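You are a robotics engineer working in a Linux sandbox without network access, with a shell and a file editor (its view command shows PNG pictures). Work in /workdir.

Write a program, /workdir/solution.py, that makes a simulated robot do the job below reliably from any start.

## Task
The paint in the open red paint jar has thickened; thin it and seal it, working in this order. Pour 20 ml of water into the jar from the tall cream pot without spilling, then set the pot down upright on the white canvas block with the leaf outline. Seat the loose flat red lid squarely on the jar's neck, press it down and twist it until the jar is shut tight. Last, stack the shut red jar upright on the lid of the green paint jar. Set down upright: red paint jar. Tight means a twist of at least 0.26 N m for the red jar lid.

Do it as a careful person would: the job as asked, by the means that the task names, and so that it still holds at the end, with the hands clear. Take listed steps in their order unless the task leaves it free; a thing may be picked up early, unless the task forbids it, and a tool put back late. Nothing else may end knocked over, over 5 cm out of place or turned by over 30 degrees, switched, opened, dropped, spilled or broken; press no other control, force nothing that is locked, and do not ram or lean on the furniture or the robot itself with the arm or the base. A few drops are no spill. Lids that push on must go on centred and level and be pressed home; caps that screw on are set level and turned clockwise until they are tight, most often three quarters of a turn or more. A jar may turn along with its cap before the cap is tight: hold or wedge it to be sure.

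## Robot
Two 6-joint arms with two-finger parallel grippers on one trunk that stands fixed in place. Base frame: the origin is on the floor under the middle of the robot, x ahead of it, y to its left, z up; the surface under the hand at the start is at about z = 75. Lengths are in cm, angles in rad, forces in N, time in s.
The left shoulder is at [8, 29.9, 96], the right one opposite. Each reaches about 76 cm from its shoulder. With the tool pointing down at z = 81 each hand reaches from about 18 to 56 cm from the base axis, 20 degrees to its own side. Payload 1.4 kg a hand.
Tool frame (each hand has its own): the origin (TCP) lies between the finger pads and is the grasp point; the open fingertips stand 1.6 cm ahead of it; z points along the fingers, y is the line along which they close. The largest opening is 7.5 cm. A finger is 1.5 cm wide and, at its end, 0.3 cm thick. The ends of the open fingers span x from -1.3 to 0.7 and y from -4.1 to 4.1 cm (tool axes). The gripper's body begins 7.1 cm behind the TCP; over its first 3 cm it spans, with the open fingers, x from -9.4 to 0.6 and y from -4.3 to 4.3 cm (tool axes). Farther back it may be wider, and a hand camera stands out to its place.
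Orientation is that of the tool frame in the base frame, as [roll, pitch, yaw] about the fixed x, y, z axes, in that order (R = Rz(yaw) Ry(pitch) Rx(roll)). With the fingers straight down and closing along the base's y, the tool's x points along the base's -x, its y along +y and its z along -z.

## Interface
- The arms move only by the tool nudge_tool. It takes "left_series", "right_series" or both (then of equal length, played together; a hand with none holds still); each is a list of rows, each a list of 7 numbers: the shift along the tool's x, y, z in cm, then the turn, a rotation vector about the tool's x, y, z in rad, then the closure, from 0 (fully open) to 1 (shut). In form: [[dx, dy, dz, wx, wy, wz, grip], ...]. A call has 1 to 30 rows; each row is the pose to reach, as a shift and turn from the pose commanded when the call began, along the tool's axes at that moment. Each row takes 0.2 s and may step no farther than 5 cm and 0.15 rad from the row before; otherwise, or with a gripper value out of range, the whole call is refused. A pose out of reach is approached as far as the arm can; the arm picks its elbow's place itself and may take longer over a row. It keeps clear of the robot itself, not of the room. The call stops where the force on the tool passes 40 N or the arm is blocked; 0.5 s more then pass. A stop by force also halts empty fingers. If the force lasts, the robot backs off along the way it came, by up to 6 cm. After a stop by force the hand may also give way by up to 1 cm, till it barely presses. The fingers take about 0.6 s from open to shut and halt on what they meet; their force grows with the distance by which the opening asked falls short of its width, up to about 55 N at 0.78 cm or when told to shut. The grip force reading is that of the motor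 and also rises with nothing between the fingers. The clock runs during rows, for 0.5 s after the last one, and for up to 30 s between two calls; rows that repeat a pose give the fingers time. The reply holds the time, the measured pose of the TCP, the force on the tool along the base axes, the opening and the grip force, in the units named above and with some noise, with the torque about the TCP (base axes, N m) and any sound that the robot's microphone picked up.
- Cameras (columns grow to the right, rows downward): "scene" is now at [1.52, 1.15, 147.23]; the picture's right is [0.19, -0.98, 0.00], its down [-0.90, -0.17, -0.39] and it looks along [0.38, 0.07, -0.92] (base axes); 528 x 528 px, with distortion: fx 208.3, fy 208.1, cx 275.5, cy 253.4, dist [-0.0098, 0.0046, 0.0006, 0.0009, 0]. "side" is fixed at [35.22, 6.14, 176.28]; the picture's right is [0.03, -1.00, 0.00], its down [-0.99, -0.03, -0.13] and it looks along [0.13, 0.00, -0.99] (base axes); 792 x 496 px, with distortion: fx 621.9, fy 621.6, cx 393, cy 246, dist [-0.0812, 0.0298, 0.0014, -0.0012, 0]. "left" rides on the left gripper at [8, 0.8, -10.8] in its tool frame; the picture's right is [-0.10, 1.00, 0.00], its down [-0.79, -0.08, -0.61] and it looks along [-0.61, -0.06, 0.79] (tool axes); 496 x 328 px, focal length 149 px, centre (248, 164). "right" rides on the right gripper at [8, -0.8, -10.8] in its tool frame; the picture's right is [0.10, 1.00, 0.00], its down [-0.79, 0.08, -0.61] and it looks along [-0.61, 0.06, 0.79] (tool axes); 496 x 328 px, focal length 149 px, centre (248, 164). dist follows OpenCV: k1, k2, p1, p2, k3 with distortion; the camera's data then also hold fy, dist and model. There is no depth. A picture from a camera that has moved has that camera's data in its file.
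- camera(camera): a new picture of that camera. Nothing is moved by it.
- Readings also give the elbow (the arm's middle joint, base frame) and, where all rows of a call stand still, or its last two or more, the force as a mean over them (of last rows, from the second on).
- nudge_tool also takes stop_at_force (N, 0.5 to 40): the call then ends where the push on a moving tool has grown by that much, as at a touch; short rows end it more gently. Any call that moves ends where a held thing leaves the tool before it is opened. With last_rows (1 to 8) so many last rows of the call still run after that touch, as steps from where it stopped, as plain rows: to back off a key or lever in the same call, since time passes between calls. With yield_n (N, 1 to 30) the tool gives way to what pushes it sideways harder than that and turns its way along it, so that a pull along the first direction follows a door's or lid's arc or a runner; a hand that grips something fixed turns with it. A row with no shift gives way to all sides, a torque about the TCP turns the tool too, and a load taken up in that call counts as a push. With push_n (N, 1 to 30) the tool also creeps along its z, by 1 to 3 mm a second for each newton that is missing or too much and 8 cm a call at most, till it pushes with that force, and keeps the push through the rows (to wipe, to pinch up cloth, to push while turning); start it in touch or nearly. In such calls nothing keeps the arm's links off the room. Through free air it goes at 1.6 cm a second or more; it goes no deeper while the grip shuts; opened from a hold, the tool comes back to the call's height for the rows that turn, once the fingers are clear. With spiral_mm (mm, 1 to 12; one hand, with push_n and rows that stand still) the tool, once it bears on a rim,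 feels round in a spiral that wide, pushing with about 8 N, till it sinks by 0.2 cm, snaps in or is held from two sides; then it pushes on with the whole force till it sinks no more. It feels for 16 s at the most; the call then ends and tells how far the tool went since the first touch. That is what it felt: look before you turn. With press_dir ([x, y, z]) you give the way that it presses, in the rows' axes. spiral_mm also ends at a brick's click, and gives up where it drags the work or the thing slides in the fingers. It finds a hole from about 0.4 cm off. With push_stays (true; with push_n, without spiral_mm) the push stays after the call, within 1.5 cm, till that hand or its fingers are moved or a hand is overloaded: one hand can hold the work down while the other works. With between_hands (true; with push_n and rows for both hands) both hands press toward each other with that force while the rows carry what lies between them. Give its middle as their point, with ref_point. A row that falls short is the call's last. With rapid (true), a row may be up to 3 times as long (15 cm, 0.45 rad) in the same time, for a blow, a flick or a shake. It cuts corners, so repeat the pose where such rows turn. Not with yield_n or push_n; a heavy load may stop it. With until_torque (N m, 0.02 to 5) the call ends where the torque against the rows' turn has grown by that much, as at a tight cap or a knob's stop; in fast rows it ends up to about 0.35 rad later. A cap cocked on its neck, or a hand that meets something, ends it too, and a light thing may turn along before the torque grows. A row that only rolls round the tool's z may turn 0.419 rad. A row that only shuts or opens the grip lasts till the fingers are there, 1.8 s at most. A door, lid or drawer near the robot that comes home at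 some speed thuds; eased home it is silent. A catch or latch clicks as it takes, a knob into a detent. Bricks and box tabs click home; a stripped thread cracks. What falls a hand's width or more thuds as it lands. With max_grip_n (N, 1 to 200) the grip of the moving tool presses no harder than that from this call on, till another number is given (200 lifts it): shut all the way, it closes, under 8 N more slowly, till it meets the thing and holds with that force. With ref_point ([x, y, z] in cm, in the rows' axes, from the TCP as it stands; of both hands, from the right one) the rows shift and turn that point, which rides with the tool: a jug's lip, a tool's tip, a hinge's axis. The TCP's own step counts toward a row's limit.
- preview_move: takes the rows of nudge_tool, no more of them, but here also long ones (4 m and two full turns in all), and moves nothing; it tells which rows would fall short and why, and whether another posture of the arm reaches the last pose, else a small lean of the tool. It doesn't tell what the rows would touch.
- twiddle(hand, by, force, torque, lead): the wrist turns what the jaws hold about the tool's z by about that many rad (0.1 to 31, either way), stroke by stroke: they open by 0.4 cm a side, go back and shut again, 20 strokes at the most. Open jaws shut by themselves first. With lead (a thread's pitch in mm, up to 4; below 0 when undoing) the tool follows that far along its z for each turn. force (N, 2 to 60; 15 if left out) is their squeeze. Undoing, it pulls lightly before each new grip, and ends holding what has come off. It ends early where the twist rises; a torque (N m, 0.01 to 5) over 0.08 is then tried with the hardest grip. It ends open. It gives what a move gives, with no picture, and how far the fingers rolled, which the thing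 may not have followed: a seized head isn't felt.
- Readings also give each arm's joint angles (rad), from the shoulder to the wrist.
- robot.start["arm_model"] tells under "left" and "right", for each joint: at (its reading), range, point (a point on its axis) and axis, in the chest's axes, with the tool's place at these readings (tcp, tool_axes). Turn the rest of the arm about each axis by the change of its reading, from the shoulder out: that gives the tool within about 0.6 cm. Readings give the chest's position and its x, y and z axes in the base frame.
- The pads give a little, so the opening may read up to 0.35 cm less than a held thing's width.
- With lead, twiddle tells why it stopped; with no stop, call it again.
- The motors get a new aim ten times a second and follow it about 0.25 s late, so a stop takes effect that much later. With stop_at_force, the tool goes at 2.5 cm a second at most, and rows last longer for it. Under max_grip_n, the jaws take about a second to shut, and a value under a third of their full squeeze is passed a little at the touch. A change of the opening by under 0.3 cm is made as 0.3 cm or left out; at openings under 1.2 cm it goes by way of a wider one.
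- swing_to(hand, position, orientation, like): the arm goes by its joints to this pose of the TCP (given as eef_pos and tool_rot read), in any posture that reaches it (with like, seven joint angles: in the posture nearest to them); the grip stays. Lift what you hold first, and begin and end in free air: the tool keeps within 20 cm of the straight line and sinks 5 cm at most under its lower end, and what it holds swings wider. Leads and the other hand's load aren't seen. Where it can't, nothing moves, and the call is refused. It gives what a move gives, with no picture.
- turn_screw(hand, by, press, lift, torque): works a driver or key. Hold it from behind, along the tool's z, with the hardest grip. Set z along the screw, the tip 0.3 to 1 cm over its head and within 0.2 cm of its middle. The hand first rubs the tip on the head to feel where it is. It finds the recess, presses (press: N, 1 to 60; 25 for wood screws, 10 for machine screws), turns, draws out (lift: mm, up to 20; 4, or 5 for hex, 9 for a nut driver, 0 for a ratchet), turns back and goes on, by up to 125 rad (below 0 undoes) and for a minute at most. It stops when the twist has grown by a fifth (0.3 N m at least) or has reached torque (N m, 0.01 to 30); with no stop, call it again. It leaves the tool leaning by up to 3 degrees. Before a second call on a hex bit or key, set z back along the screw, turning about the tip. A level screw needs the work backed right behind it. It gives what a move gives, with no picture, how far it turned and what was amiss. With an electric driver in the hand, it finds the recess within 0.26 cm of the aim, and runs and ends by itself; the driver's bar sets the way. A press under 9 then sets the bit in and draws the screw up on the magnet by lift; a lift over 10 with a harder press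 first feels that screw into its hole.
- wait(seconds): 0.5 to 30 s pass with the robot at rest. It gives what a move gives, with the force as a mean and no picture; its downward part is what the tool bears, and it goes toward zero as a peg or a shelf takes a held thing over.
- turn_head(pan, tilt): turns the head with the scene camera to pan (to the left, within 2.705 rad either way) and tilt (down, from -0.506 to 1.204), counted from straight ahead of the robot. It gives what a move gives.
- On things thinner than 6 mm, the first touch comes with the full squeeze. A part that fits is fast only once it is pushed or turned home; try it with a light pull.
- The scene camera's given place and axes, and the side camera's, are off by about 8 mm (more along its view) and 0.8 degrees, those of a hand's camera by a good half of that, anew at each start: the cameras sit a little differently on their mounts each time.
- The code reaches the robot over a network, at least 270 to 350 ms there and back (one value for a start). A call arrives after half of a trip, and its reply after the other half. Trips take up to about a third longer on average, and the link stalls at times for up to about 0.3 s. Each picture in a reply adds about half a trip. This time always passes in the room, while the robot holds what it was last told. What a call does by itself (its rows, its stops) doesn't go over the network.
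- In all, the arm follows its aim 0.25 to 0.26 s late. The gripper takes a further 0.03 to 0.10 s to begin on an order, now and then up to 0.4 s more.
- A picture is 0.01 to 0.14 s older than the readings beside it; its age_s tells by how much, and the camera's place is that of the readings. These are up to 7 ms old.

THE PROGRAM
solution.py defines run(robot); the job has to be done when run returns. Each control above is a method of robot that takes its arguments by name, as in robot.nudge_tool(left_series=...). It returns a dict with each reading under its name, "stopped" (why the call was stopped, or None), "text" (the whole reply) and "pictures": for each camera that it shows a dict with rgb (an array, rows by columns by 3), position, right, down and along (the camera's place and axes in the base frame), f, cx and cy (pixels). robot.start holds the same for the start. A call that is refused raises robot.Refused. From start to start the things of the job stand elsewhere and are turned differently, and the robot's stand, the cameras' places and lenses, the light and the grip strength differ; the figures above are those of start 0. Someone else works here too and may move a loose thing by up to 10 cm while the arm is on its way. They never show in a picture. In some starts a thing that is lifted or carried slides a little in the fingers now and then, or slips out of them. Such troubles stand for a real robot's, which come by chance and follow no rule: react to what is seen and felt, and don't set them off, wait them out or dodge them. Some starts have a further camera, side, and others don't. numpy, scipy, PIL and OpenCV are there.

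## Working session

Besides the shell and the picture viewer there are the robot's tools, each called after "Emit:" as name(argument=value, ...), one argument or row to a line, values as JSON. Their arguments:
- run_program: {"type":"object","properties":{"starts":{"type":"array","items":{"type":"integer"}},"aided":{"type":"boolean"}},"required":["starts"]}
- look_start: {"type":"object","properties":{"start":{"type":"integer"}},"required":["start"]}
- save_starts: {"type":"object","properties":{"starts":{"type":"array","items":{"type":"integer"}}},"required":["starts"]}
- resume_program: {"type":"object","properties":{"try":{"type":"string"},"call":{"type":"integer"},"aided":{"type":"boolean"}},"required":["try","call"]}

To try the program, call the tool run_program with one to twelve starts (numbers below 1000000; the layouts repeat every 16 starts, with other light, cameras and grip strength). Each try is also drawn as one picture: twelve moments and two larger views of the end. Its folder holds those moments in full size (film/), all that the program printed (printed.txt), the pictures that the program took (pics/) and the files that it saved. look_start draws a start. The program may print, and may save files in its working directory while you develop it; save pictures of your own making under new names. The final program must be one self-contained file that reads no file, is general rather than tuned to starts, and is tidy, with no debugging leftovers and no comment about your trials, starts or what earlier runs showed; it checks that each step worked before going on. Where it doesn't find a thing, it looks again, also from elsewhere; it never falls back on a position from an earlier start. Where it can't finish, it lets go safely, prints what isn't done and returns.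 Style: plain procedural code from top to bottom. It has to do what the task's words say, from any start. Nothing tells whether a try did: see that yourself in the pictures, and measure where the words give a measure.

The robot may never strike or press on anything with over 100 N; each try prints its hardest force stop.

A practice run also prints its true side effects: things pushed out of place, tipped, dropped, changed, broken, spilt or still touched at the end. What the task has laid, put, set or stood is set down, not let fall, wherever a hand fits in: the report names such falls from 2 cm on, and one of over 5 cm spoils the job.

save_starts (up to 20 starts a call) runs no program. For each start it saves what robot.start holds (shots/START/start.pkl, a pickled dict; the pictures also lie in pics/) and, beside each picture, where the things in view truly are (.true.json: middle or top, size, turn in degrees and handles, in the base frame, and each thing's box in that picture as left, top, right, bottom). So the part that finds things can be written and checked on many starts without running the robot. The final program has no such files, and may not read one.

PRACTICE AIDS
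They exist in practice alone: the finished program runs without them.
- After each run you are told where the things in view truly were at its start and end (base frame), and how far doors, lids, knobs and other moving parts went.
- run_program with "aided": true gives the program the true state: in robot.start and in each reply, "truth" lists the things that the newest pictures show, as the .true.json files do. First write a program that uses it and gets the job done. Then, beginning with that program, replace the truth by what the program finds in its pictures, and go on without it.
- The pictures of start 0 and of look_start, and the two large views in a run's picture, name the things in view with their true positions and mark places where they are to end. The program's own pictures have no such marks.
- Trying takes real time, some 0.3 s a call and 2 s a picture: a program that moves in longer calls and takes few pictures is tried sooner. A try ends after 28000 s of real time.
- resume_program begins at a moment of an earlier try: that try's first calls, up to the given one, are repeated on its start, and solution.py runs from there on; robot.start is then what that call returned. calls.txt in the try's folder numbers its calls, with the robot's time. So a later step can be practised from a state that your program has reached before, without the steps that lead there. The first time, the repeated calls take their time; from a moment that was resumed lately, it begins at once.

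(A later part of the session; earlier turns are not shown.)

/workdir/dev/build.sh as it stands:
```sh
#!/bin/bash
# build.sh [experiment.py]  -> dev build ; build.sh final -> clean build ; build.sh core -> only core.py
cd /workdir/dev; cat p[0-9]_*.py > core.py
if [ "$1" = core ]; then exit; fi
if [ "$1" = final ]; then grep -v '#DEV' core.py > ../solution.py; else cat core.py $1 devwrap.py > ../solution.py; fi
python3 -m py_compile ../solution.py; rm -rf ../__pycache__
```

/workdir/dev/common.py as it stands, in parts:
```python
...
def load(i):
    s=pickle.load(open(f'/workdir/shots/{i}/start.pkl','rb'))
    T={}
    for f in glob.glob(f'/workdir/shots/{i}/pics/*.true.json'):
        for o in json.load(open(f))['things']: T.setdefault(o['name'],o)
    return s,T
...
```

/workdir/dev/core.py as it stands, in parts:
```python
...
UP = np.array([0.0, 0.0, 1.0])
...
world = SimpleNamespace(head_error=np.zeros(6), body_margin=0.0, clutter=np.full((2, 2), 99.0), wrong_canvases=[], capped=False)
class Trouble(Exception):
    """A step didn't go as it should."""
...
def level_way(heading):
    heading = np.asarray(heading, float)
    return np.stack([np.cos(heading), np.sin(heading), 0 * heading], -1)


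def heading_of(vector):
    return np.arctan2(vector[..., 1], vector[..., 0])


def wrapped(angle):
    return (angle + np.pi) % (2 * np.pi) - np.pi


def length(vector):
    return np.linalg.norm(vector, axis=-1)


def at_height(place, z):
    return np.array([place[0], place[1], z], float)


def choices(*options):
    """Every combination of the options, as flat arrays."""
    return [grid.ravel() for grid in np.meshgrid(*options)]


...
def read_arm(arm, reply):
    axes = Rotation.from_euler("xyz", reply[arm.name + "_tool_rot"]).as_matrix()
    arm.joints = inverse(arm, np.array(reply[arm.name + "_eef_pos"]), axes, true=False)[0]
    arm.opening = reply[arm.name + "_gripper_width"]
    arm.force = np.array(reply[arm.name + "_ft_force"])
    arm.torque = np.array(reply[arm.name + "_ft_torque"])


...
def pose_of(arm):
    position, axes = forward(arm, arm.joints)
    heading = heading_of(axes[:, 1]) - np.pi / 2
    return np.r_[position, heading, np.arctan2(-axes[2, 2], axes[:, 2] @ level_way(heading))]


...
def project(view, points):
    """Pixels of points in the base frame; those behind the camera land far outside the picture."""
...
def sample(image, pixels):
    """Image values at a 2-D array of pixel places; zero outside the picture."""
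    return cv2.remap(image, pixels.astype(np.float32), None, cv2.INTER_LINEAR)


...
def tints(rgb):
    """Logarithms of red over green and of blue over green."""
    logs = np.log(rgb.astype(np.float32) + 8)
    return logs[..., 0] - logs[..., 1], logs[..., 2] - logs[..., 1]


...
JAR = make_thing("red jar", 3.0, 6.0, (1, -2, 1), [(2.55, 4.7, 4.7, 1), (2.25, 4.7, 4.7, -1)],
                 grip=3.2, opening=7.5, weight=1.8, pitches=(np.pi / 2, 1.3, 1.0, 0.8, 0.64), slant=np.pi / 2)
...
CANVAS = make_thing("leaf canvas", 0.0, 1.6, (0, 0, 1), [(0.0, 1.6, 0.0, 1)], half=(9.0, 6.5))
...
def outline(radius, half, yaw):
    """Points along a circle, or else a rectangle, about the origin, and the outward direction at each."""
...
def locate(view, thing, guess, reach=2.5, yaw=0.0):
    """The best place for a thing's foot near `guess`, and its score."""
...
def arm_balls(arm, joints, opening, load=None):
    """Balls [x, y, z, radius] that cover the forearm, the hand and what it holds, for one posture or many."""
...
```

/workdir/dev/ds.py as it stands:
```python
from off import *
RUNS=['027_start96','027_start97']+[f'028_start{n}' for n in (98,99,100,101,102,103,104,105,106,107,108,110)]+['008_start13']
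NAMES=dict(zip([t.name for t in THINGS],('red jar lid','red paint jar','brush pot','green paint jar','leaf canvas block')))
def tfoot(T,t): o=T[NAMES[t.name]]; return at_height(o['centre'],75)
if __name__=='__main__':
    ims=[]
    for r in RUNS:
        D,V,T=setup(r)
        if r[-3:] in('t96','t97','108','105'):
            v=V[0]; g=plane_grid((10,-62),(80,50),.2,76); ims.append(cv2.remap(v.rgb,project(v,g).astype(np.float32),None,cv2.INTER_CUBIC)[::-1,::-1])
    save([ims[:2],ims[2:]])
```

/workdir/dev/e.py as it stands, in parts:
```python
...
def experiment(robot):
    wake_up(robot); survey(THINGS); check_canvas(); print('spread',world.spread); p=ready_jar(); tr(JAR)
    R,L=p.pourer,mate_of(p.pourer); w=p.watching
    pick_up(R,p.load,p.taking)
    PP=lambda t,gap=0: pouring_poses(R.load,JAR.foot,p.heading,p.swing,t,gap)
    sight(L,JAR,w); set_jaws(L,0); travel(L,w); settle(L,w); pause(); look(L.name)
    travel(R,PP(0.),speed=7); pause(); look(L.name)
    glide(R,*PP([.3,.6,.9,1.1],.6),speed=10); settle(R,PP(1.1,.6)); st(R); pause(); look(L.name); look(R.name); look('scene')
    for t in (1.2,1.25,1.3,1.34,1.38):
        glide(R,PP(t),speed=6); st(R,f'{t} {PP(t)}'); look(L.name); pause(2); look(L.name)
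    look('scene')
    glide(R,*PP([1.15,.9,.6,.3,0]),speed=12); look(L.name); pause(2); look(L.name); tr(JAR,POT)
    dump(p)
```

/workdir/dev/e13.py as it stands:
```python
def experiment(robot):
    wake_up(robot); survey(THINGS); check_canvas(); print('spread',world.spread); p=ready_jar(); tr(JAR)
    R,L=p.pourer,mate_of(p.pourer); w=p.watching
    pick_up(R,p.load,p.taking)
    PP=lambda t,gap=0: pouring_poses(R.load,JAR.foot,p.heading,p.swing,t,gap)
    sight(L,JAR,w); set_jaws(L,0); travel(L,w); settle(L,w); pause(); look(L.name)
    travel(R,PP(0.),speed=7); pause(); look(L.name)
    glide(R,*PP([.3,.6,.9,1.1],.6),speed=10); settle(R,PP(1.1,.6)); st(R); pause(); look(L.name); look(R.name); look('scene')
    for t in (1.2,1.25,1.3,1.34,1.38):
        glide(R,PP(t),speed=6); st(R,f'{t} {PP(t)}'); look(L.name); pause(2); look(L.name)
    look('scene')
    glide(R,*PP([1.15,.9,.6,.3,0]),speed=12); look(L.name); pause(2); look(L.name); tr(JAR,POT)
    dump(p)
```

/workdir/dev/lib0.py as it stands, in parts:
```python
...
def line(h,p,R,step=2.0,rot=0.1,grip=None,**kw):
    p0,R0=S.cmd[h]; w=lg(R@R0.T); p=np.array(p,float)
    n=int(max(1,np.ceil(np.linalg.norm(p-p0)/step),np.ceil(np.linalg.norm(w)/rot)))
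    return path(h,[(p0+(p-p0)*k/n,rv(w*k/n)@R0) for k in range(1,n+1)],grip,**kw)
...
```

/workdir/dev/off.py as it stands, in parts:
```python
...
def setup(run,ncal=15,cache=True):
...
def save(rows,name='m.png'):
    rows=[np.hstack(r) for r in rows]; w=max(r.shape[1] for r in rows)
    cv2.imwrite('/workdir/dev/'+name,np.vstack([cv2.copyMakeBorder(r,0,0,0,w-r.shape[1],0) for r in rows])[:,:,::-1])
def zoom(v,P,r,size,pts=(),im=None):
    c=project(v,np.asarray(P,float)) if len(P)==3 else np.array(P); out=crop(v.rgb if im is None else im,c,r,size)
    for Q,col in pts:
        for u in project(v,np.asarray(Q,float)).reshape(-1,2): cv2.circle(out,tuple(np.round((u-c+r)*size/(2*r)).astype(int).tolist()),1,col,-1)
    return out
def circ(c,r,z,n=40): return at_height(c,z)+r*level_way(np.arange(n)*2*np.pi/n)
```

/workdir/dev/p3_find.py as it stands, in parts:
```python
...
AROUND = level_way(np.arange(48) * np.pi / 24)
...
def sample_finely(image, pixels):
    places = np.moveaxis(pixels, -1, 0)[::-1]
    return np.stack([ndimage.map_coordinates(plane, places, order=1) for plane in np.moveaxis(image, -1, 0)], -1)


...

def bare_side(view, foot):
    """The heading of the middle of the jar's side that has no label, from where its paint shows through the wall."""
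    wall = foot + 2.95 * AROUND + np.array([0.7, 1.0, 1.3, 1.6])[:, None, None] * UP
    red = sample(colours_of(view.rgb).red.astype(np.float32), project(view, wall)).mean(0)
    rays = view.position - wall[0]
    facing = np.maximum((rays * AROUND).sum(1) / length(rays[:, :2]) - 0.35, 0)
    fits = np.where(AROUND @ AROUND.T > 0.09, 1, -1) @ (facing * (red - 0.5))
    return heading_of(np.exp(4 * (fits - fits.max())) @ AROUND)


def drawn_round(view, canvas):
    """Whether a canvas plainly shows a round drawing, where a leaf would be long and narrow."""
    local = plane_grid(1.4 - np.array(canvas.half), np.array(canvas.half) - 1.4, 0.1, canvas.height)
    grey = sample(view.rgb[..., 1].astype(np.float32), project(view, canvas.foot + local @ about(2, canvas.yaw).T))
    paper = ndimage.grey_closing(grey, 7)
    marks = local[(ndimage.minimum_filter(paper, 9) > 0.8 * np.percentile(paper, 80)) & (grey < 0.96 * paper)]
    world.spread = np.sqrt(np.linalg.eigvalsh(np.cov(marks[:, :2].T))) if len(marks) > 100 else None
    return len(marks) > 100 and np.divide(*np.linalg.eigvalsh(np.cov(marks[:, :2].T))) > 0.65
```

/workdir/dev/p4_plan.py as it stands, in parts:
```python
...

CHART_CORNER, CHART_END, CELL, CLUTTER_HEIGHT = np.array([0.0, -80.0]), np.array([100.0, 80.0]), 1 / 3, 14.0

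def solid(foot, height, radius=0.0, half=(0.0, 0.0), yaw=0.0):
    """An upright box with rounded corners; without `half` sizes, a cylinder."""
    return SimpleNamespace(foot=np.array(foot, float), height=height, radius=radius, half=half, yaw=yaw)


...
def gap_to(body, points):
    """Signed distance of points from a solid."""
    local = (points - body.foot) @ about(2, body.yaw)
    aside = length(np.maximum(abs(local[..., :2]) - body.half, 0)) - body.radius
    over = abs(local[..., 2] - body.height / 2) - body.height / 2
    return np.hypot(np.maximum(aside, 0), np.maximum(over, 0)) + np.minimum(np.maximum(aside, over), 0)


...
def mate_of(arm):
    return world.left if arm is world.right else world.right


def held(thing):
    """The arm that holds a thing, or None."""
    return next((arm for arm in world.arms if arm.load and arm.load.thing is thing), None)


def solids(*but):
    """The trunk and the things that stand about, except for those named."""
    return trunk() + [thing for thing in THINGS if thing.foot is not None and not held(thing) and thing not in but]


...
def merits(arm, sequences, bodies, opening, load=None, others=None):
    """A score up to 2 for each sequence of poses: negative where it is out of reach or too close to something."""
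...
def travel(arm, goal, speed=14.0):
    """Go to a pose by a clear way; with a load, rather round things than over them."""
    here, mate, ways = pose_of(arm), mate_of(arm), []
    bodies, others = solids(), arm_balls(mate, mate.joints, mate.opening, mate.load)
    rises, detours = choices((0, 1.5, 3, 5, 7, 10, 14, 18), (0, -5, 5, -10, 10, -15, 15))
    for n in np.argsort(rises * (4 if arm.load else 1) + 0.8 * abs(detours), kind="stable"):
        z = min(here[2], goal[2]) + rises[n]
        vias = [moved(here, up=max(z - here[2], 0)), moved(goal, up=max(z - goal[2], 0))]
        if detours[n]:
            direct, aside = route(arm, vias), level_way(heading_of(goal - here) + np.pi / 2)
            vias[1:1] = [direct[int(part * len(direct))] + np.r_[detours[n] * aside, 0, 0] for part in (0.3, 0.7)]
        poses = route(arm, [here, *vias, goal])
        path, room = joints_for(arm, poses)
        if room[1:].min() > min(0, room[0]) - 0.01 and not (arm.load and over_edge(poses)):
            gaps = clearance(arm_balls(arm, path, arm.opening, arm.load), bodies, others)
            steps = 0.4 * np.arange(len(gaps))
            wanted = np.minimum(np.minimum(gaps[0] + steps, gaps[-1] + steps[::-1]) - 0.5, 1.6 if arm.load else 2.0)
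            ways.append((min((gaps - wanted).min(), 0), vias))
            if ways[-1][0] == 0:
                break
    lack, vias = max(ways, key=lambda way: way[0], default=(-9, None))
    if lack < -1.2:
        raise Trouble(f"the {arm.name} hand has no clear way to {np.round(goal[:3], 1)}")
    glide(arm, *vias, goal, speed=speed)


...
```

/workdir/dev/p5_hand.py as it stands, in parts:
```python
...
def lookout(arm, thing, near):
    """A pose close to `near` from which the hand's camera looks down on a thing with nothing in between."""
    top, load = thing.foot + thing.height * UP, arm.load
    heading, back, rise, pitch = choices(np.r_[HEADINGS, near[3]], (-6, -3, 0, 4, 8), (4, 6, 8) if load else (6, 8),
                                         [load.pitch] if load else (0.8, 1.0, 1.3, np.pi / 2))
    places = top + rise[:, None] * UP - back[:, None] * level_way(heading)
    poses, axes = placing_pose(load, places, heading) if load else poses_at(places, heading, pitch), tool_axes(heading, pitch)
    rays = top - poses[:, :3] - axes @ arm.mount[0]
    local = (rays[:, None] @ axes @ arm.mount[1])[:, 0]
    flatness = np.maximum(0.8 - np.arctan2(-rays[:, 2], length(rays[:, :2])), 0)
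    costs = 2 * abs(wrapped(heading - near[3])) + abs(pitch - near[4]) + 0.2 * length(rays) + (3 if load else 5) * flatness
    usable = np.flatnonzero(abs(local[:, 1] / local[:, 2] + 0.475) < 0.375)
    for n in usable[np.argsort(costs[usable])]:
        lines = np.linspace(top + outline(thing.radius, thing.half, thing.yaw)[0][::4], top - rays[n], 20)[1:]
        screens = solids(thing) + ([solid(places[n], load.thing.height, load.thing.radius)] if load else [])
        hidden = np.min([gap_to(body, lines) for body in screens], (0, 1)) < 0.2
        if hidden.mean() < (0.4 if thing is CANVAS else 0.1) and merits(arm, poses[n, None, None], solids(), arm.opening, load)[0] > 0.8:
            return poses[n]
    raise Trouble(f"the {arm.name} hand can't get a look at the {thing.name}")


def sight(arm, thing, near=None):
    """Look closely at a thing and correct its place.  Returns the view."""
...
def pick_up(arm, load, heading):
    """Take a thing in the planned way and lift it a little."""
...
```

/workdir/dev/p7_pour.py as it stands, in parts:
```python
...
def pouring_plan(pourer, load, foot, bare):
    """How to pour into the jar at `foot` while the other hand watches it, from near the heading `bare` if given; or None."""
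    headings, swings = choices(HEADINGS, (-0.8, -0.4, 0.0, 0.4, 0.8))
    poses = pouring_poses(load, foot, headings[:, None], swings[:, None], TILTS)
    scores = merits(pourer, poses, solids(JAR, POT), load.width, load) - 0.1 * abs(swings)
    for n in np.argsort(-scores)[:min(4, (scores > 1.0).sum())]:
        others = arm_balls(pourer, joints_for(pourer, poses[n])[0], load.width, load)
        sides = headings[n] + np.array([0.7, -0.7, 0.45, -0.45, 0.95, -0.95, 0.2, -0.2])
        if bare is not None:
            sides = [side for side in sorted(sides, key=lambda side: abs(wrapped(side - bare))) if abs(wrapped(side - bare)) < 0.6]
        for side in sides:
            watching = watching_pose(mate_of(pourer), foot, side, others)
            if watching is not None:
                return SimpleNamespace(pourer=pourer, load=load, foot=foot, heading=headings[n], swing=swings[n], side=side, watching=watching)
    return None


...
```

View /workdir/dev/m.png

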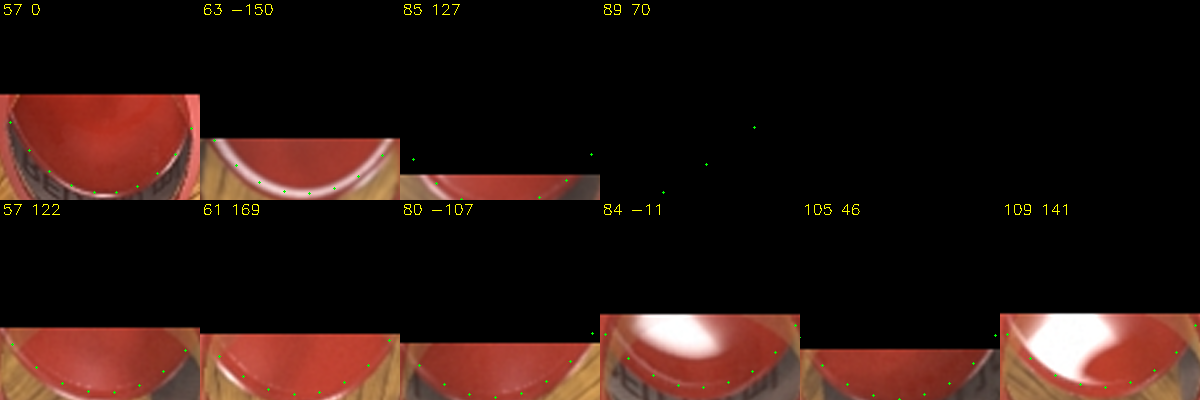

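```bash
cd /workdir/dev && cat > t28.py <<'E'
from ds import *
D,V,T=setup('032_start103')
r=D['log'][96]['reply']
for a in world.arms: read_arm(a,r); print(a.name,pose_of(a),a.opening,a.joints)
L,R=world.arms
A,B=arm_balls(L,L.joints,L.opening),arm_balls(R,R.joints,R.opening)
G=cdist(A[:,:3],B[:,:3])-A[:,3:]-B[:,3]
for k in np.argsort(G.ravel())[:4]:
    i,j=np.unravel_index(k,G.shape); print(G[i,j],i,j,A[i],B[j],len(A))
print(r['text'][:600])
E
python3 t28.py
```

```text
left [ 43.33 -14.71  87.23  -1.39   1.01] 7.49 [ 0.85  1.05  0.7   0.86  1.29 -0.44]
right [ 48.05 -19.13  82.04   0.53   0.69] 6.95 [ 0.15  0.4   2.28 -0.36  1.28 -0.28]
0.1750289264867635 31 43 [ 48.22 -14.58  93.05   1.1 ] [ 45.77 -14.79  91.98   1.4 ] 65
0.2077715839059353 29 43 [ 47.96 -13.2   92.17   1.1 ] [ 45.77 -14.79  91.98   1.4 ] 65
0.2474800228697267 25 43 [ 48.1  -15.54  91.86   0.8 ] [ 45.77 -14.79  91.98   1.4 ] 65
0.2596370389875624 23 43 [ 47.81 -13.98  90.86   0.8 ] [ 45.77 -14.79  91.98   1.4 ] 65
time_s: 214.8
left_eef_pos: [42.61, -15.94, 87.77]
left_tool_rot: [-3.135, 0.59, 1.777]
left_ft_force: [-8.8, 9.5, -1.2]
left_ft_torque: [-0.04, -0.08, 0.05]
left_gripper_width: 7.49
left_gripper_force: 0.1
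left_joint angles: [0.85, 1.054, 0.0, 0.702, 0.86, 1.286, -0.442]
left_elbow: [22.51, 11.29, 109.0]
left hand out of reach, approached as far as the arm can: row 29 (row 29: the arm would meet the other arm; short by 0.5 cm and 0.017 rad)
right_eef_pos: [47.93, -19.86, 81.73]
right_tool_rot: [-3.121, 0.859, -2.569]
right_ft_force: [-0.2, 0.5, -5.0]
right_ft_torque: [0.02, -0.02, 0.04]
right
```

View /workdir/runs/032_start103/film.png

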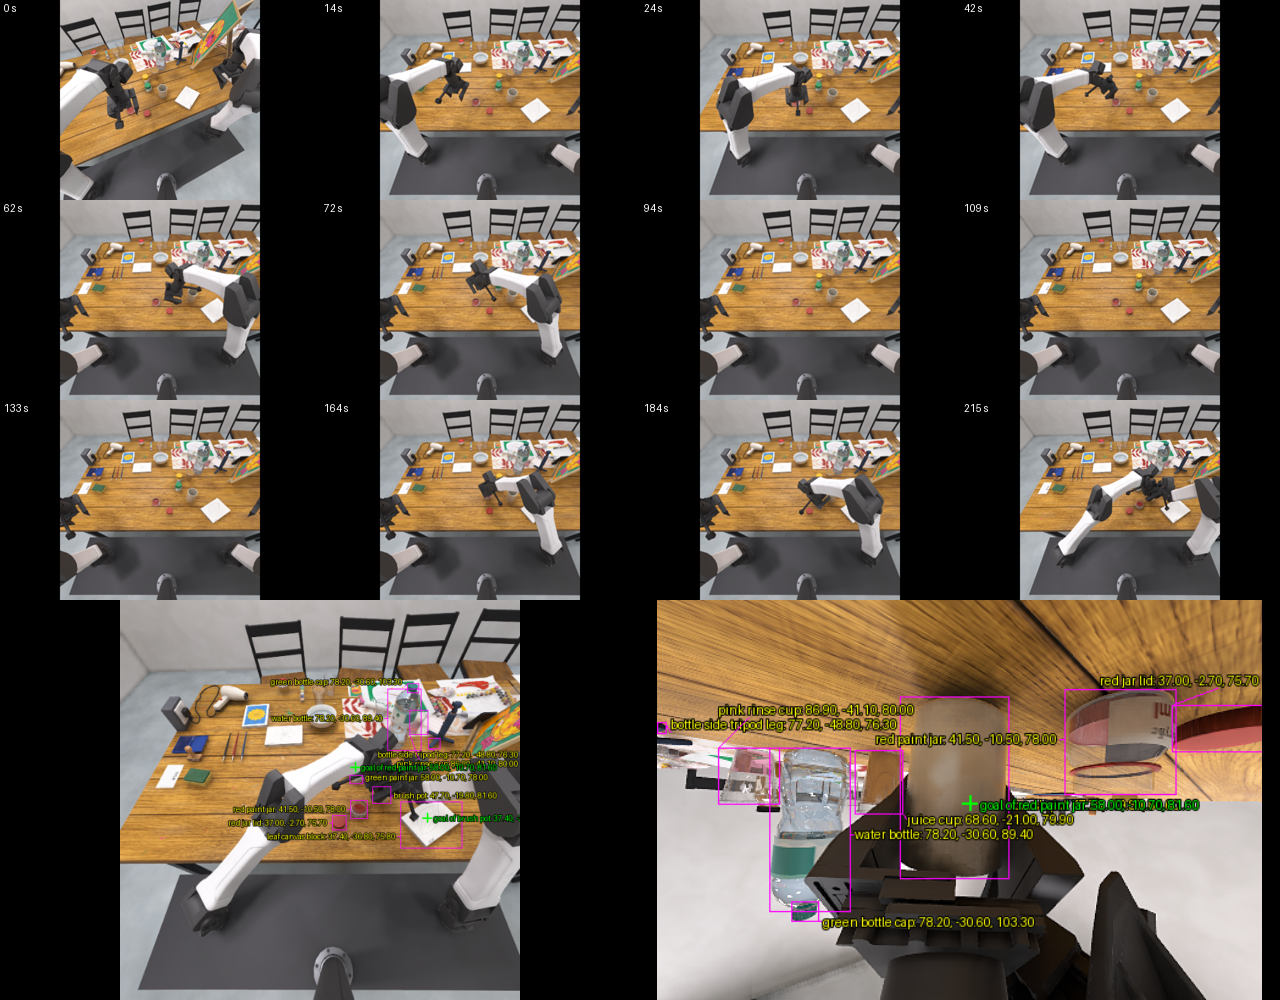

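```bash
cd /workdir/dev && python3 - <<'E'
s=open('p5_hand.py').read()
a=s.index("    rays = top - poses"); b=s.index("    raise Trouble(f\"the {arm.name} hand can't get a look")
s=s[:a]+'''    eyes = poses[:, :3] + axes @ arm.mount[0]
    flatness = np.maximum(0.8 - np.arctan2(eyes[:, 2] - top[2], length(eyes[:, :2] - top[:2])), 0)
    costs = 2 * abs(wrapped(heading - near[3])) + abs(pitch - near[4]) + 0.2 * length(eyes - top) + (3 if load else 5) * flatness
    nearest = (thing.foot + UP if thing is JAR and not load else top) + thing.radius * level_way(heading_of(eyes - top))
    middle, edge = [((point - eyes)[:, None] @ axes @ arm.mount[1])[:, 0] for point in (top, nearest)]
    usable = np.flatnonzero((middle[:, 1] < -0.1 * middle[:, 2]) & (edge[:, 1] > -1.03 * edge[:, 2]))
    for n in usable[np.argsort(costs[usable])]:
        lines = np.linspace(top + outline(thing.radius, thing.half, thing.yaw)[0][::4], eyes[n], 20)[1:]
        screens = solids(thing) + ([solid(places[n], load.thing.height, load.thing.radius)] if load else [])
        hidden = np.min([gap_to(body, lines) for body in screens], (0, 1)) < 0.2
        if (hidden.mean() < (0.4 if thing is CANVAS else 0.1)
                and merits(arm, poses[n, None, None], solids(), arm.opening, load, mate_balls(arm))[0] > 0.8):
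            return poses[n]
'''+s[b:]
open('p5_hand.py','w').write(s)
s=open('p4_plan.py').read()
s=s.replace('''def held(thing):''','''def mate_balls(arm):
    """The other arm's balls, with the margin that the robot's controller keeps."""
    mate = mate_of(arm)
    return arm_balls(mate, mate.joints, mate.opening, mate.load) + (0, 0, 0, ARM_MARGIN)


def held(thing):''')
s=s.replace('''    here, mate, ways = pose_of(arm), mate_of(arm), []
    bodies, others = solids(), arm_balls(mate, mate.joints, mate.opening, mate.load)
''','''    here, bodies, others, ways = pose_of(arm), solids(), mate_balls(arm), []
''')
s=s.replace("CHART_CORNER, CHART_END, CELL, CLUTTER_HEIGHT = np.array([0.0, -80.0]), np.array([100.0, 80.0]), 1 / 3, 14.0","CHART_CORNER, CHART_END, CELL = np.array([0.0, -80.0]), np.array([100.0, 80.0]), 1 / 3\nCLUTTER_HEIGHT, ARM_MARGIN = 14.0, 1.0")
open('p4_plan.py','w').write(s)
s=open('p7_pour.py').read()
s=s.replace("poses[n])[0], load.width, load)","poses[n])[0], load.width, load) + (0, 0, 0, ARM_MARGIN)")
open('p7_pour.py','w').write(s)
s=open('e13.py').read()
s=s.replace("    pick_up(R,p.load,p.taking)\n","    sight(L,JAR,w); pick_up(R,p.load,p.taking)\n").replace("    sight(L,JAR,w); set_jaws","    set_jaws")
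open('e13.py','w').write(s)
E
cat x0.py e13.py > e.py; ./build.sh e.py
```

```text
(no output)
```

Emit:
run_program(
  starts=[103,104],
  aided=true,
)

```text
start 103: the program ran to its end; ended at 355 s after 168 calls; force stops 0; side effects: brush pot tipped; spilled 31 ml or g; brush pot is still touched; something was spilt; picture: runs/033_start103/film.png
truly, at the start (base frame, cm): brush pot middle [47.6, -19.7, 80.0], turned 22.0 degrees; red paint jar middle [43.5, 7.5, 78.0], turned 51.0 degrees; leaf canvas block middle [37.4, -36.8, 75.8], turned -58.0 degrees; green paint jar middle [58.0, -10.7, 78.0], turned -45.0 degrees; red jar lid middle [37.0, -2.7, 75.7], turned 180.0 degrees; green jar lid middle [58.0, -10.7, 80.6], turned -45.0 degrees
truly, at the end (base frame, cm): brush pot middle [35.3, -17.3, 85.1], turned -162.0 degrees; red paint jar middle [41.6, -10.8, 78.0], turned -40.0 degrees; leaf canvas block middle [37.4, -36.8, 75.8], turned -58.0 degrees; green paint jar middle [58.0, -10.7, 78.0], turned -45.0 degrees; red jar lid middle [37.0, -2.7, 75.7], turned 180.0 degrees; green jar lid middle [58.0, -10.7, 80.6], turned -45.0 degrees; yellow jar lid middle [68.0, -11.9, 80.6], turned -36.0 degrees; juice cup middle [68.6, -21.0, 79.9], turned 180.0 degrees; yellow paint jar middle [68.0, -11.9, 78.0], turned -36.0 degrees; sponge middle [58.0, 57.0, 76.6]; water bottle middle [78.2, -30.6, 89.4], turned 158.0 degrees
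truly, parts that move: bottle side tripod leg turns from 0 (shut) to 72 (open) degrees: -0 at the start, -0 to -0 on the way, -0 at the end; camera swivel turns from -90 (shut) to 90 (open) degrees: -0 at the start, -0 to -0 on the way, -0 at the end; back tripod leg turns from 0 (shut) to 72 (open) degrees: -0 at the start, -0 to -0 on the way, -0 at the end; camera head turns from -30 (shut) to 30 (open) degrees: -0 at the start, -0 to -0 on the way, -0 at the end
#48 calibration: 105 pairs of pictures agree within 0.48 px
#53 sight leaf canvas [ 37.75 -36.55  75.  ] moved [ 0.08 -0.22  0.  ] score 0.55
#53 spread [1.65 3.04]
#57 sight red jar [43.27  8.11 75.  ] moved [-0.06 -0.22  0.  ] score 0.55
#57 plan right p0.55 [ 42 -10  75] False h 1.92 sw 0.4 side 2.62 bare 1.54
#61 sight red jar [43.33  8.05 75.  ] moved [ 0.06 -0.06  0.  ] score 0.63
#72 set down red jar: [-0.09 -0.07  0.16 -0.   -0.01]
#78 sight red jar [42.3  -9.94 75.  ] moved [0.3  0.06 0.  ] score 0.66
#78 plan right p0.7 [ 42 -10  75] False h 1.92 sw 0.4 side 2.62 bare -0.90
#83 sight red jar [42.   -9.88 75.  ] moved [-0.3   0.06  0.  ] score 0.45
#99 set down red jar: [-0.27 -0.05 -0.18  0.   -0.  ]
#105 sight red jar [ 41.82 -10.42  75.  ] moved [-0.18 -0.42  0.  ] score 0.52
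#105 plan right p0.7 [ 41.82 -10.42  75.  ] True h 1.92 sw 0.4 side 0.97 bare 0.54
#105     red jar [41.6, -10.8, 78.0] y-40 t0 
#109 sight red jar [ 41.76 -10.58  75.  ] moved [-0.06 -0.16  0.  ] score 0.68
#114 sight pot [ 47.82 -19.11  75.  ] moved [-0.    0.02  0.  ] score 0.92
#134  r [ 43.72 -15.59  85.12  -4.36   1.8 ] roll -0.007 F [ 3.1  2.1 -2.7] T [ 0.02  0.09 -0.02] w 6.95
#139 1.2 [ 43.47 -15.28  84.63   1.92   1.9 ] r [ 43.3  -15.32  84.51  -4.36   1.9 ] roll 0.009 F [-3.6 -4.  -2.4] T [0.11 0.03 0.02] w 6.95
#143 1.25 [ 43.43 -15.17  84.72   1.92   1.95] r [ 43.39 -15.22  84.73  -4.37   1.95] roll 0.003 F [ 0.4 -0.8 -2.4] T [ 0.12  0.06 -0.02] w 6.95
#147 1.3 [ 43.39 -15.06  84.81   1.92   2.  ] r [ 43.38 -15.04  84.76  -4.36   2.  ] roll 0.005 F [-4.2 -4.4 -3.1] T [0.11 0.01 0.01] w 6.95
#151 1.34 [ 43.36 -14.96  84.88   1.92   2.04] r [ 43.38 -14.97  84.84  -4.36   2.04] roll 0.003 F [ 0.7 -0.8 -2.8] T [0.12 0.03 0.04] w 6.95
#155 1.38 [ 43.32 -14.87  84.95   1.92   2.08] r [ 43.35 -14.82  84.95  -4.37   2.09] roll 0.005 F [-4.  -4.6 -3. ] T [0.13 0.03 0.03] w 6.95
#163     red jar [41.6, -10.8, 78.0] y-40 t0  pot [41.0, -18.6, 81.7] y68 t1 
#168 cpu 18

start 104: the program crashed; ended at 328 s after 149 calls; force stops 0; side effects: none; picture: runs/033_start104/film.png
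truly, at the start (base frame, cm): brush pot middle [31.6, -4.1, 80.0], turned -95.0 degrees; red paint jar middle [41.2, 10.4, 78.0], turned 177.0 degrees; leaf canvas block middle [41.0, -23.9, 75.8], turned -162.0 degrees; green paint jar middle [54.2, 7.0, 78.0], turned -45.0 degrees; red jar lid middle [33.2, 15.0, 75.7], turned -180.0 degrees; green jar lid middle [54.2, 7.0, 80.6], turned -45.0 degrees; yellow jar lid middle [64.2, 5.8, 80.6], turned -36.0 degrees; yellow paint jar middle [64.2, 5.8, 78.0], turned -36.0 degrees
truly, at the end (base frame, cm): brush pot middle [31.6, -4.1, 80.0], turned -95.0 degrees; red paint jar middle [38.0, 4.5, 78.0], turned 35.0 degrees; leaf canvas block middle [41.0, -23.9, 75.8], turned -162.0 degrees; green paint jar middle [54.2, 7.0, 78.0], turned -45.0 degrees; red jar lid middle [33.2, 15.0, 75.7], turned -180.0 degrees; green jar lid middle [54.2, 7.0, 80.6], turned -45.0 degrees; yellow jar lid middle [64.2, 5.8, 80.6], turned -36.0 degrees; yellow paint jar middle [64.2, 5.8, 78.0], turned -36.0 degrees; juice cup middle [73.6, -16.0, 79.9], turned 180.0 degrees
truly, parts that move: bottle side tripod leg turns from 0 (shut) to 72 (open) degrees: -0 at the start, -0 to -0 on the way, -0 at the end
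#48 calibration: 105 pairs of pictures agree within 0.49 px
#53 sight leaf canvas [ 40.31 -24.31  75.  ] moved [-0.36  0.02  0.  ] score 0.52
#53 spread [1.71 2.53]
#57 sight red jar [41.01 10.1  75.  ] moved [-0.32  0.1   0.  ] score 0.59
#57 plan right p0.7 [38  4 75] False h 2.44 sw 0.4 side 1.74 bare -0.57
#61 sight red jar [41.13 10.12 75.  ] moved [0.12 0.02 0.  ] score 0.43
#72 set down red jar: [-0.    0.23 -0.23  0.   -0.  ]
#78 sight red jar [37.98  4.1  75.  ] moved [-0.02  0.1   0.  ] score 0.61
#78 plan right p0.7 [38  4 75] False h 2.44 sw 0.4 side 1.74 bare -0.72
#82 sight red jar [37.98  4.1  75.  ] moved [-0.  0.  0.] score 0.58
#95 set down red jar: [-0.21  0.17 -0.13 -0.01  0.  ]
#101 sight red jar [37.84  4.3  75.  ] moved [-0.16  0.3   0.  ] score 0.54
#101 plan right p0.7 [38  4 75] False h 2.44 sw 0.4 side 1.74 bare -0.71
#105 sight red jar [37.78  4.18 75.  ] moved [-0.06 -0.12  0.  ] score 0.64
#122 set down red jar: [-0.14  0.13 -0.1   0.    0.  ]
#128 sight red jar [37.94  4.24 75.  ] moved [-0.06  0.24  0.  ] score 0.58
#128 plan right p0.7 [38  4 75] False h 2.44 sw 0.4 side 1.74 bare -0.72
#132 sight red jar [37.86  4.08 75.  ] moved [-0.08 -0.16  0.  ] score 0.63
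#146 set down red jar: [-0.2   0.15 -0.19 -0.01  0.  ]
#149 cpu 20
Traceback (most recent call last):
  File "solution.py", line 1207, in run
    try: _main(rec)
         ~~~~~^^^^^
  File "solution.py", line 1158, in experiment
    wake_up(robot); survey(THINGS); check_canvas(); print('spread',world.spread); p=ready_jar(); tr(JAR)
                                                                                    ~~~~~~~~~^^
  File "solution.py", line 1138, in ready_jar
    raise Trouble("the jar can't be stood ready for pouring")
<run_path>.Trouble: the jar can't be stood ready for pouring
```

```bash
cd /workdir/dev && cat > t27.py <<'E'
from ds import *
import sys
rows=[]
for r in ('033_start103','033_start104'):
    D,V,T=setup(r); row=[]; row2=[]
    for v in V[17:23]:
        if not v.arm: continue
        f,s=locate(v,JAR,tfoot(v.truth,JAR)); b=np.radians(v.truth['red paint jar']['yaw']+90); az=heading_of(v.position-f)
        im=zoom(v,f+2.5*UP,45,210,[(circ(f,2.95,76.2,24),(0,255,0))]); cv2.putText(im,'%d %.0f'%(v.call,np.degrees(wrapped(b-az))),(2,14),0,.5,(255,255,0),1); row.append(im)
    rows.append(row)
D,V,T=setup('033_start103'); W=[v for v in V if v.call>115 and v.camera=='left']; f=at_height((41.76,-10.58),75)
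ims=[]
for v in W:
    im=zoom(v,f+5*UP,75,250)[::-1,::-1].copy(); cv2.putText(im,'%d'%v.call,(2,14),0,.5,(255,255,0),1); ims.append(im)
rows+=[ims[:5],ims[5:10],ims[10:15]]
save(rows)
E
python3 t27.py
```

```text
calibration: 105 pairs of pictures agree within 0.48 px
calibration: 105 pairs of pictures agree within 0.49 px
```

View /workdir/dev/m.png

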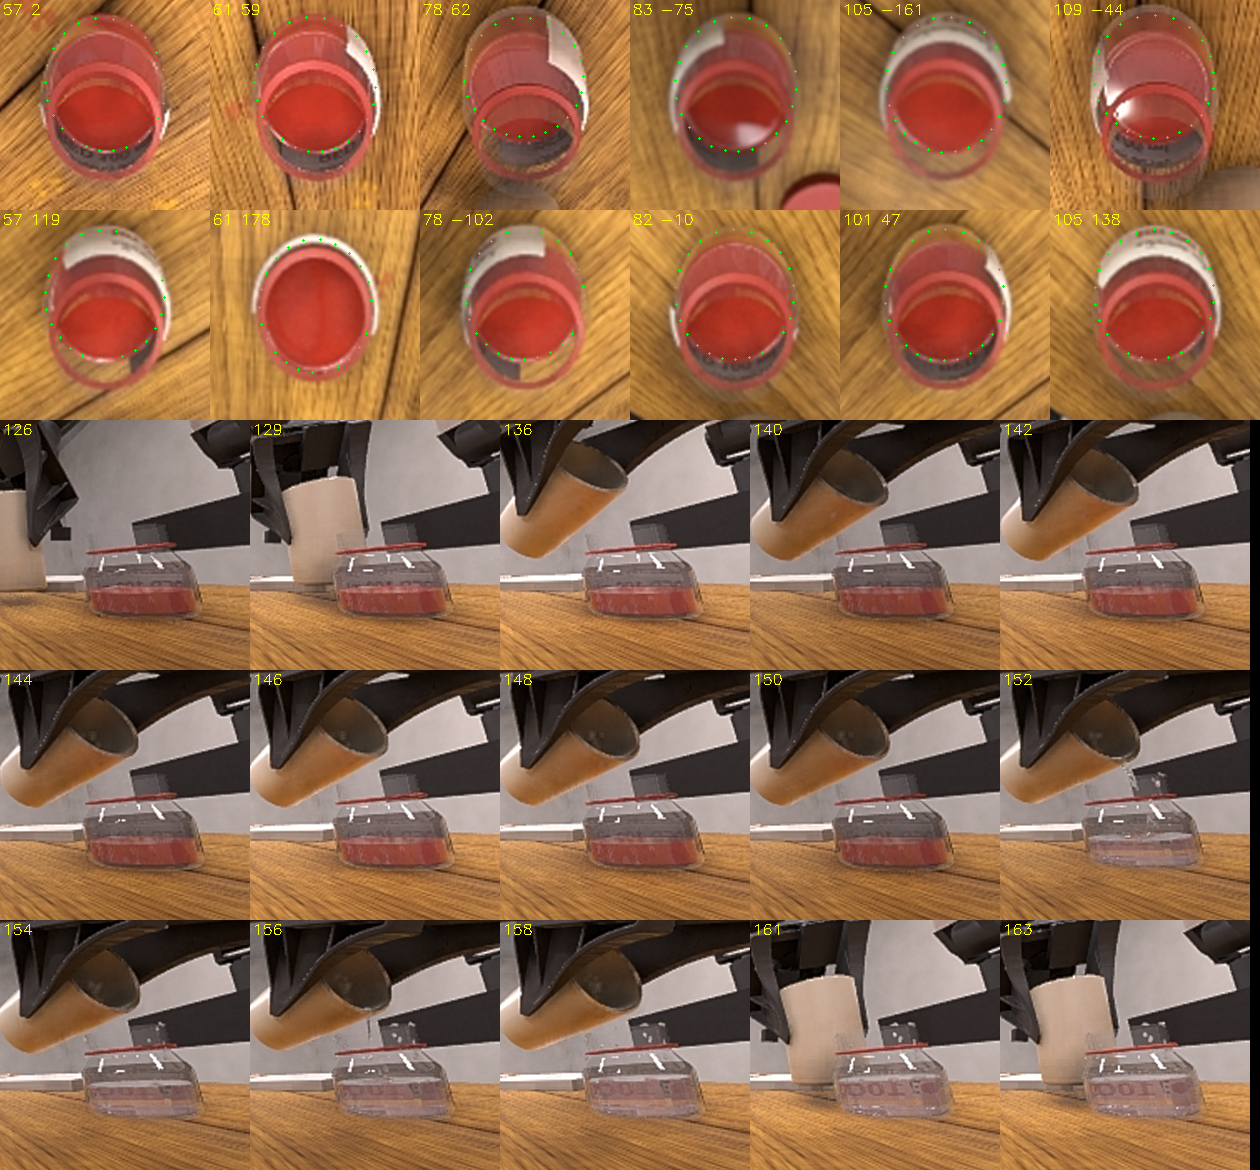

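```bash
cd /workdir/dev && cat > t29.py <<'E'
from ds import *
def head_on(v,f,w=4.2,z0=-0.8,z1=7.2,s=.028):
    way=level_way(heading_of(v.position-f)+np.pi/2)
    a,z=np.meshgrid(np.arange(-w,w,s),np.arange(z1,z0,-s))
    return cv2.remap(v.rgb,project(v,f+a[...,None]*way+z[...,None]*UP).astype(np.float32),None,cv2.INTER_CUBIC)
if __name__=='__main__':
    D,V,T=setup('033_start103'); W=[v for v in V if v.call>115 and v.camera=='left']; f=at_height((41.76,-10.58),75)
    print(W[0].position-f)
    ims=[]
    for v in W:
        if v.call in(136,150,152,154,156,158,161,163):
            im=head_on(v,f); cv2.putText(im,'%d'%v.call,(2,14),0,.5,(255,255,0),1)
            for z in range(7): cv2.line(im,(0,int((7.2-z)/.028)),(10,int((7.2-z)/.028)),(0,255,0))
            ims.append(im)
    save([ims[:4],ims[4:]])
E
python3 t29.py
```

```text
[13.8  19.86  4.  ]
```

View /workdir/dev/m.png

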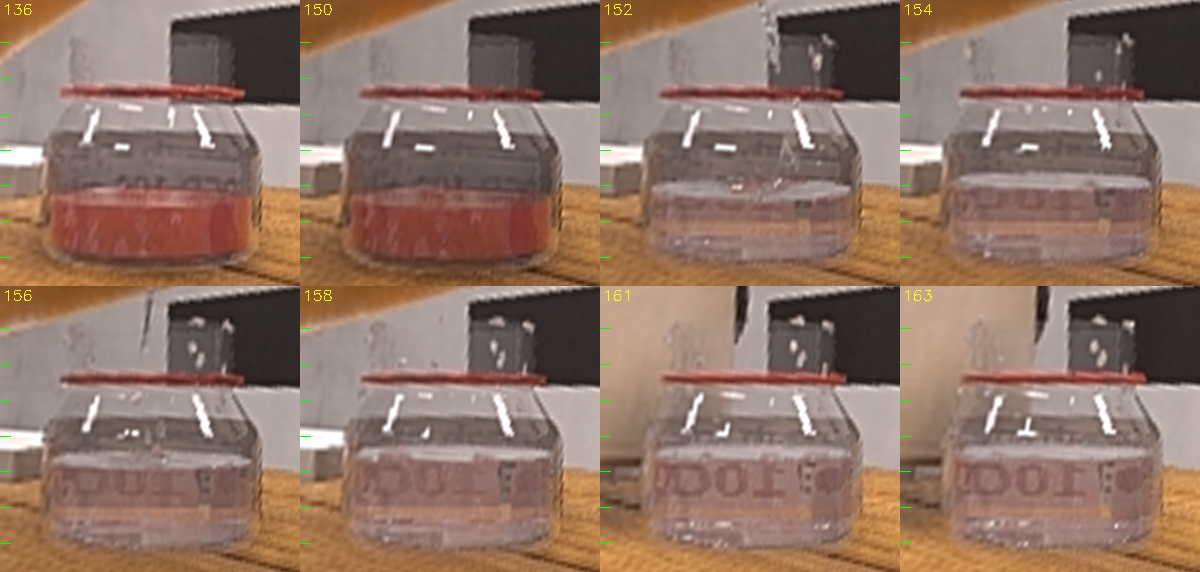

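```bash
cd /workdir/dev && python3 - <<'E'
s=open('p3_find.py').read()
a=s.index("def bare_side"); b=s.index("def drawn_round")
s=s[:a]+'''def bare_side(view, foot):
    """The heading of the middle of the jar's side that has no label."""
    wall = foot + JAR.radius * AROUND + np.array([1.9, 2.3, 2.7, 3.1])[:, None, None] * UP
    red = np.clip((sample(tints(view.rgb)[0], project(view, wall)).mean(0) - 0.4) / 0.2, -1, 1)
    rays = view.position - wall[0]
    facing = np.maximum((rays * AROUND).sum(1) / length(rays[:, :2]) - 0.3, 0)
    fits = np.where(AROUND @ AROUND.T > 0.09, 1, -1) @ (facing * red)
    return heading_of(np.exp(4 * (fits - fits.max())) @ AROUND)


'''+s[b:]
open('p3_find.py','w').write(s)
E
cat > p8_gauge.py <<'E'


# ---------------------------------------------------------------- watching the jar fill

HEIGHTS = np.arange(0.8, 3.4, 0.02)
BORE = 23.0                                 # the jar's inner cross-section, in square cm


def jar_shift(view):
    """How far, across the view and up, a level picture shows the jar's red ring from where it should be."""
    across = level_way(heading_of(view.position - JAR.foot) + np.pi / 2)
    aside, up = choices(np.arange(-1, 1, 0.04), np.arange(-0.6, 0.6, 0.015))
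    shifts = aside[:, None] * across + up[:, None] * UP
    ring = JAR.foot + shifts[:, None] + 4.7 * UP + 2.45 * AROUND[::2]
    red = (view.rgb.astype(np.float32) @ np.float32((1, -1, 0)))[..., None]
    ends = JAR.foot + shifts[:, None] + 4.7 * UP + np.array([-2.85, 2.85])[:, None] * across
    scores = sample_finely(red, project(view, ring)).mean((1, 2)) - 0.3 * sample_finely(red, project(view, ends)).mean((1, 2))
    scores -= 0.5 * sum(sample_finely(red, project(view, ring + rise * UP)).mean((1, 2)) for rise in (-0.45, 0.45))
    print(f"ring {shifts[scores.argmax()]} {scores.max():.0f}")  #DEV
    return shifts[scores.argmax()]


def far_wall(view):
    """The colours of the jar's far wall, seen through its bare side, by height and by direction."""
    ways = level_way(heading_of(JAR.foot - view.position) + np.linspace(-0.75, 0.75, 25))
    wall = JAR.foot + jar_shift(view) + 2.7 * ways + HEIGHTS[:, None, None] * UP
    return sample_finely(view.rgb.astype(np.float32), project(view, wall))
E
cat > t30.py <<'E'
from ds import *
for r in ('033_start103','033_start104','032_start103'):
    D,V,T=setup(r); out=[]
    for v in V[17:25]:
        if not v.arm: continue
        f,s=locate(v,JAR,tfoot(v.truth,JAR)); b=np.radians(v.truth['red paint jar']['yaw']+90); az=heading_of(v.position-f)
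        if s>.3: out.append('%.0f:%.0f'%(np.degrees(wrapped(b-az)),np.degrees(wrapped(bare_side(v,f)-b))))
    print(out)
D,V,T=setup('033_start103'); W=[v for v in V if v.call>115 and v.camera=='left']; JAR.foot=at_height((41.76,-10.58),75)
Fs=[far_wall(v) for v in W]; ims=[]; ims2=[]
for F in Fs:
    ims.append(cv2.resize(F[::-1].clip(0,255).astype(np.uint8),(80,260),interpolation=cv2.INTER_NEAREST))
    d=length(F-Fs[4]); ims2.append(cv2.resize(np.repeat((2*d[::-1]).clip(0,255).astype(np.uint8)[...,None],3,2),(80,260),interpolation=cv2.INTER_NEAREST))
save([ims,ims2])
E
./build.sh core; python3 t30.py
```

```text
['2:-10', '59:-0', '62:5', '-75:-8', '-161:-19', '-44:21', '143:37']
['119:39', '178:-47', '-102:-66', '-10:21', '47:-22', '138:41', '-163:-17', '-72:-6']
['0:180', '-150:-30', '127:53']
ring [-0.07  0.05 -0.06] 41
ring [-0.07  0.05 -0.03] 44
ring [-0.03  0.02 -0.06] 50
ring [-0.03  0.02 -0.06] 38
ring [-0.1   0.07 -0.06] 41
ring [-0.03  0.02 -0.07] 41
ring [-0.03  0.02 -0.07] 44
ring [-0.07  0.05 -0.09] 39
ring [-0.03  0.02 -0.09] 38
ring [-0.03  0.02 -0.09] 38
ring [-0.07  0.05 -0.09] 39
ring [-0.07  0.05 -0.1 ] 37
ring [-0.07  0.05 -0.09] 39
ring [-0.03  0.02 -0.07] 44
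ring [-0.1   0.07 -0.06] 45
```

View /workdir/dev/m.png

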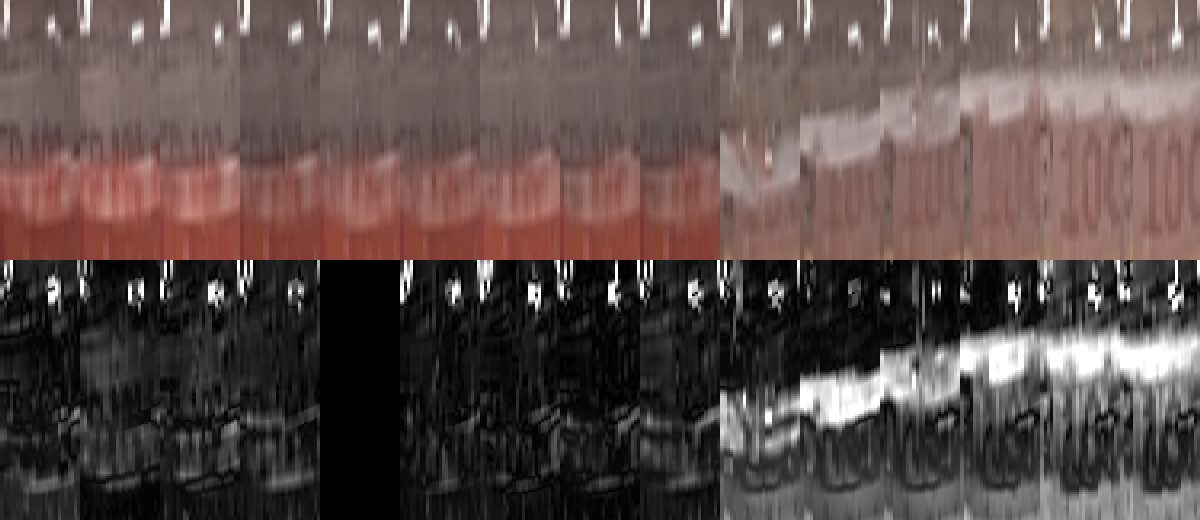

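```bash
cd /workdir/dev && cat > t31.py <<'E'
from ds import *
for r in ('033_start103','033_start104'):
    D,V,T=setup(r); out=[]
    for v in V[17:22]:
        if not v.arm: continue
        f,s=locate(v,JAR,tfoot(v.truth,JAR)); b=np.radians(v.truth['red paint jar']['yaw']+90); az=heading_of(v.position-f)
        W=level_way(az+np.radians(np.arange(-75,76,15)))
        print('%4.0f'%np.degrees(wrapped(b-az)),'dep %.0f'%np.degrees(np.arctan2(v.position[2]-77,length((v.position-f)[:2])-3)),*[' '.join('%2.0f'%(100*x) for x in sample(tints(v.rgb)[0],project(v,(f+3*W+z*UP)[None]))[0]) for z in (1.5,2.3,3.1)],sep=' | ')
E
python3 t31.py
```

```text
   2 | dep 76 | 38 45 54 67 71 73 66 43 35 43 30 | 34 42 58 79 84 92 58 43 34 43 39 | 36 39 55 77 81 67 55 51 37 45 43
  59 | dep 77 |  6 18 17 19 72 70 71 64 52 49 37 | 11 14 16 18 84 83 86 77 59 41 35 | 20  7 13 15 80 77 78 80 56 37 37
  62 | dep 60 | 25 22 18 19 60 59 59 52 44 35 35 | 20 20 18 18 62 67 63 61 55 40 36 | 16 14 16 16 66 67 76 79 62 44 36
 -75 | dep 77 | 27 29 30 30 34 33 18 19 15 16 12 | 28 29 30 35 42 44 16 14 11 14 12 | 28 28 33 46 53 56 12 11  9 13 15
-161 | dep 77 | 13 15 15 24 26 24 20 25 20 18 13 | 13 15 12 18 19 18 16 17 14 16 12 | 16 15 11 10 12 13 12 12 12 14 14
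 119 | dep 76 | 13 18 23 22 27 17 17 17 48 41 34 | 13 15 17 13 15 16 14 18 56 34 32 | 15 13 12 12 13 13 11 17 49 33 36
 178 | dep 93 | 21 14  5  2  3  2  6  8 10 16 26 | 13 11  5  4  6  6  9 10 11 12 15 | 15 19 13 10 10 11 14 14 14 14 15
-102 | dep 75 | 35 33 31 32 17 13 14 26 19 17 12 | 32 33 33 39 16 12 10 14 13 14 13 | 33 39 41 53 13 10 10 10  9 12 19
 -10 | dep 76 | 32 36 33 30 34 35 35 33 32 31 35 | 31 33 30 37 43 48 48 39 34 31 32 | 32 32 36 50 53 56 68 58 35 33 20
  47 | dep 76 |  8 17 20 29 32 34 33 29 29 32 28 | 10 14 15 36 41 42 42 36 29 29 30 | 13 11 11 47 55 51 53 53 33 30 31
```

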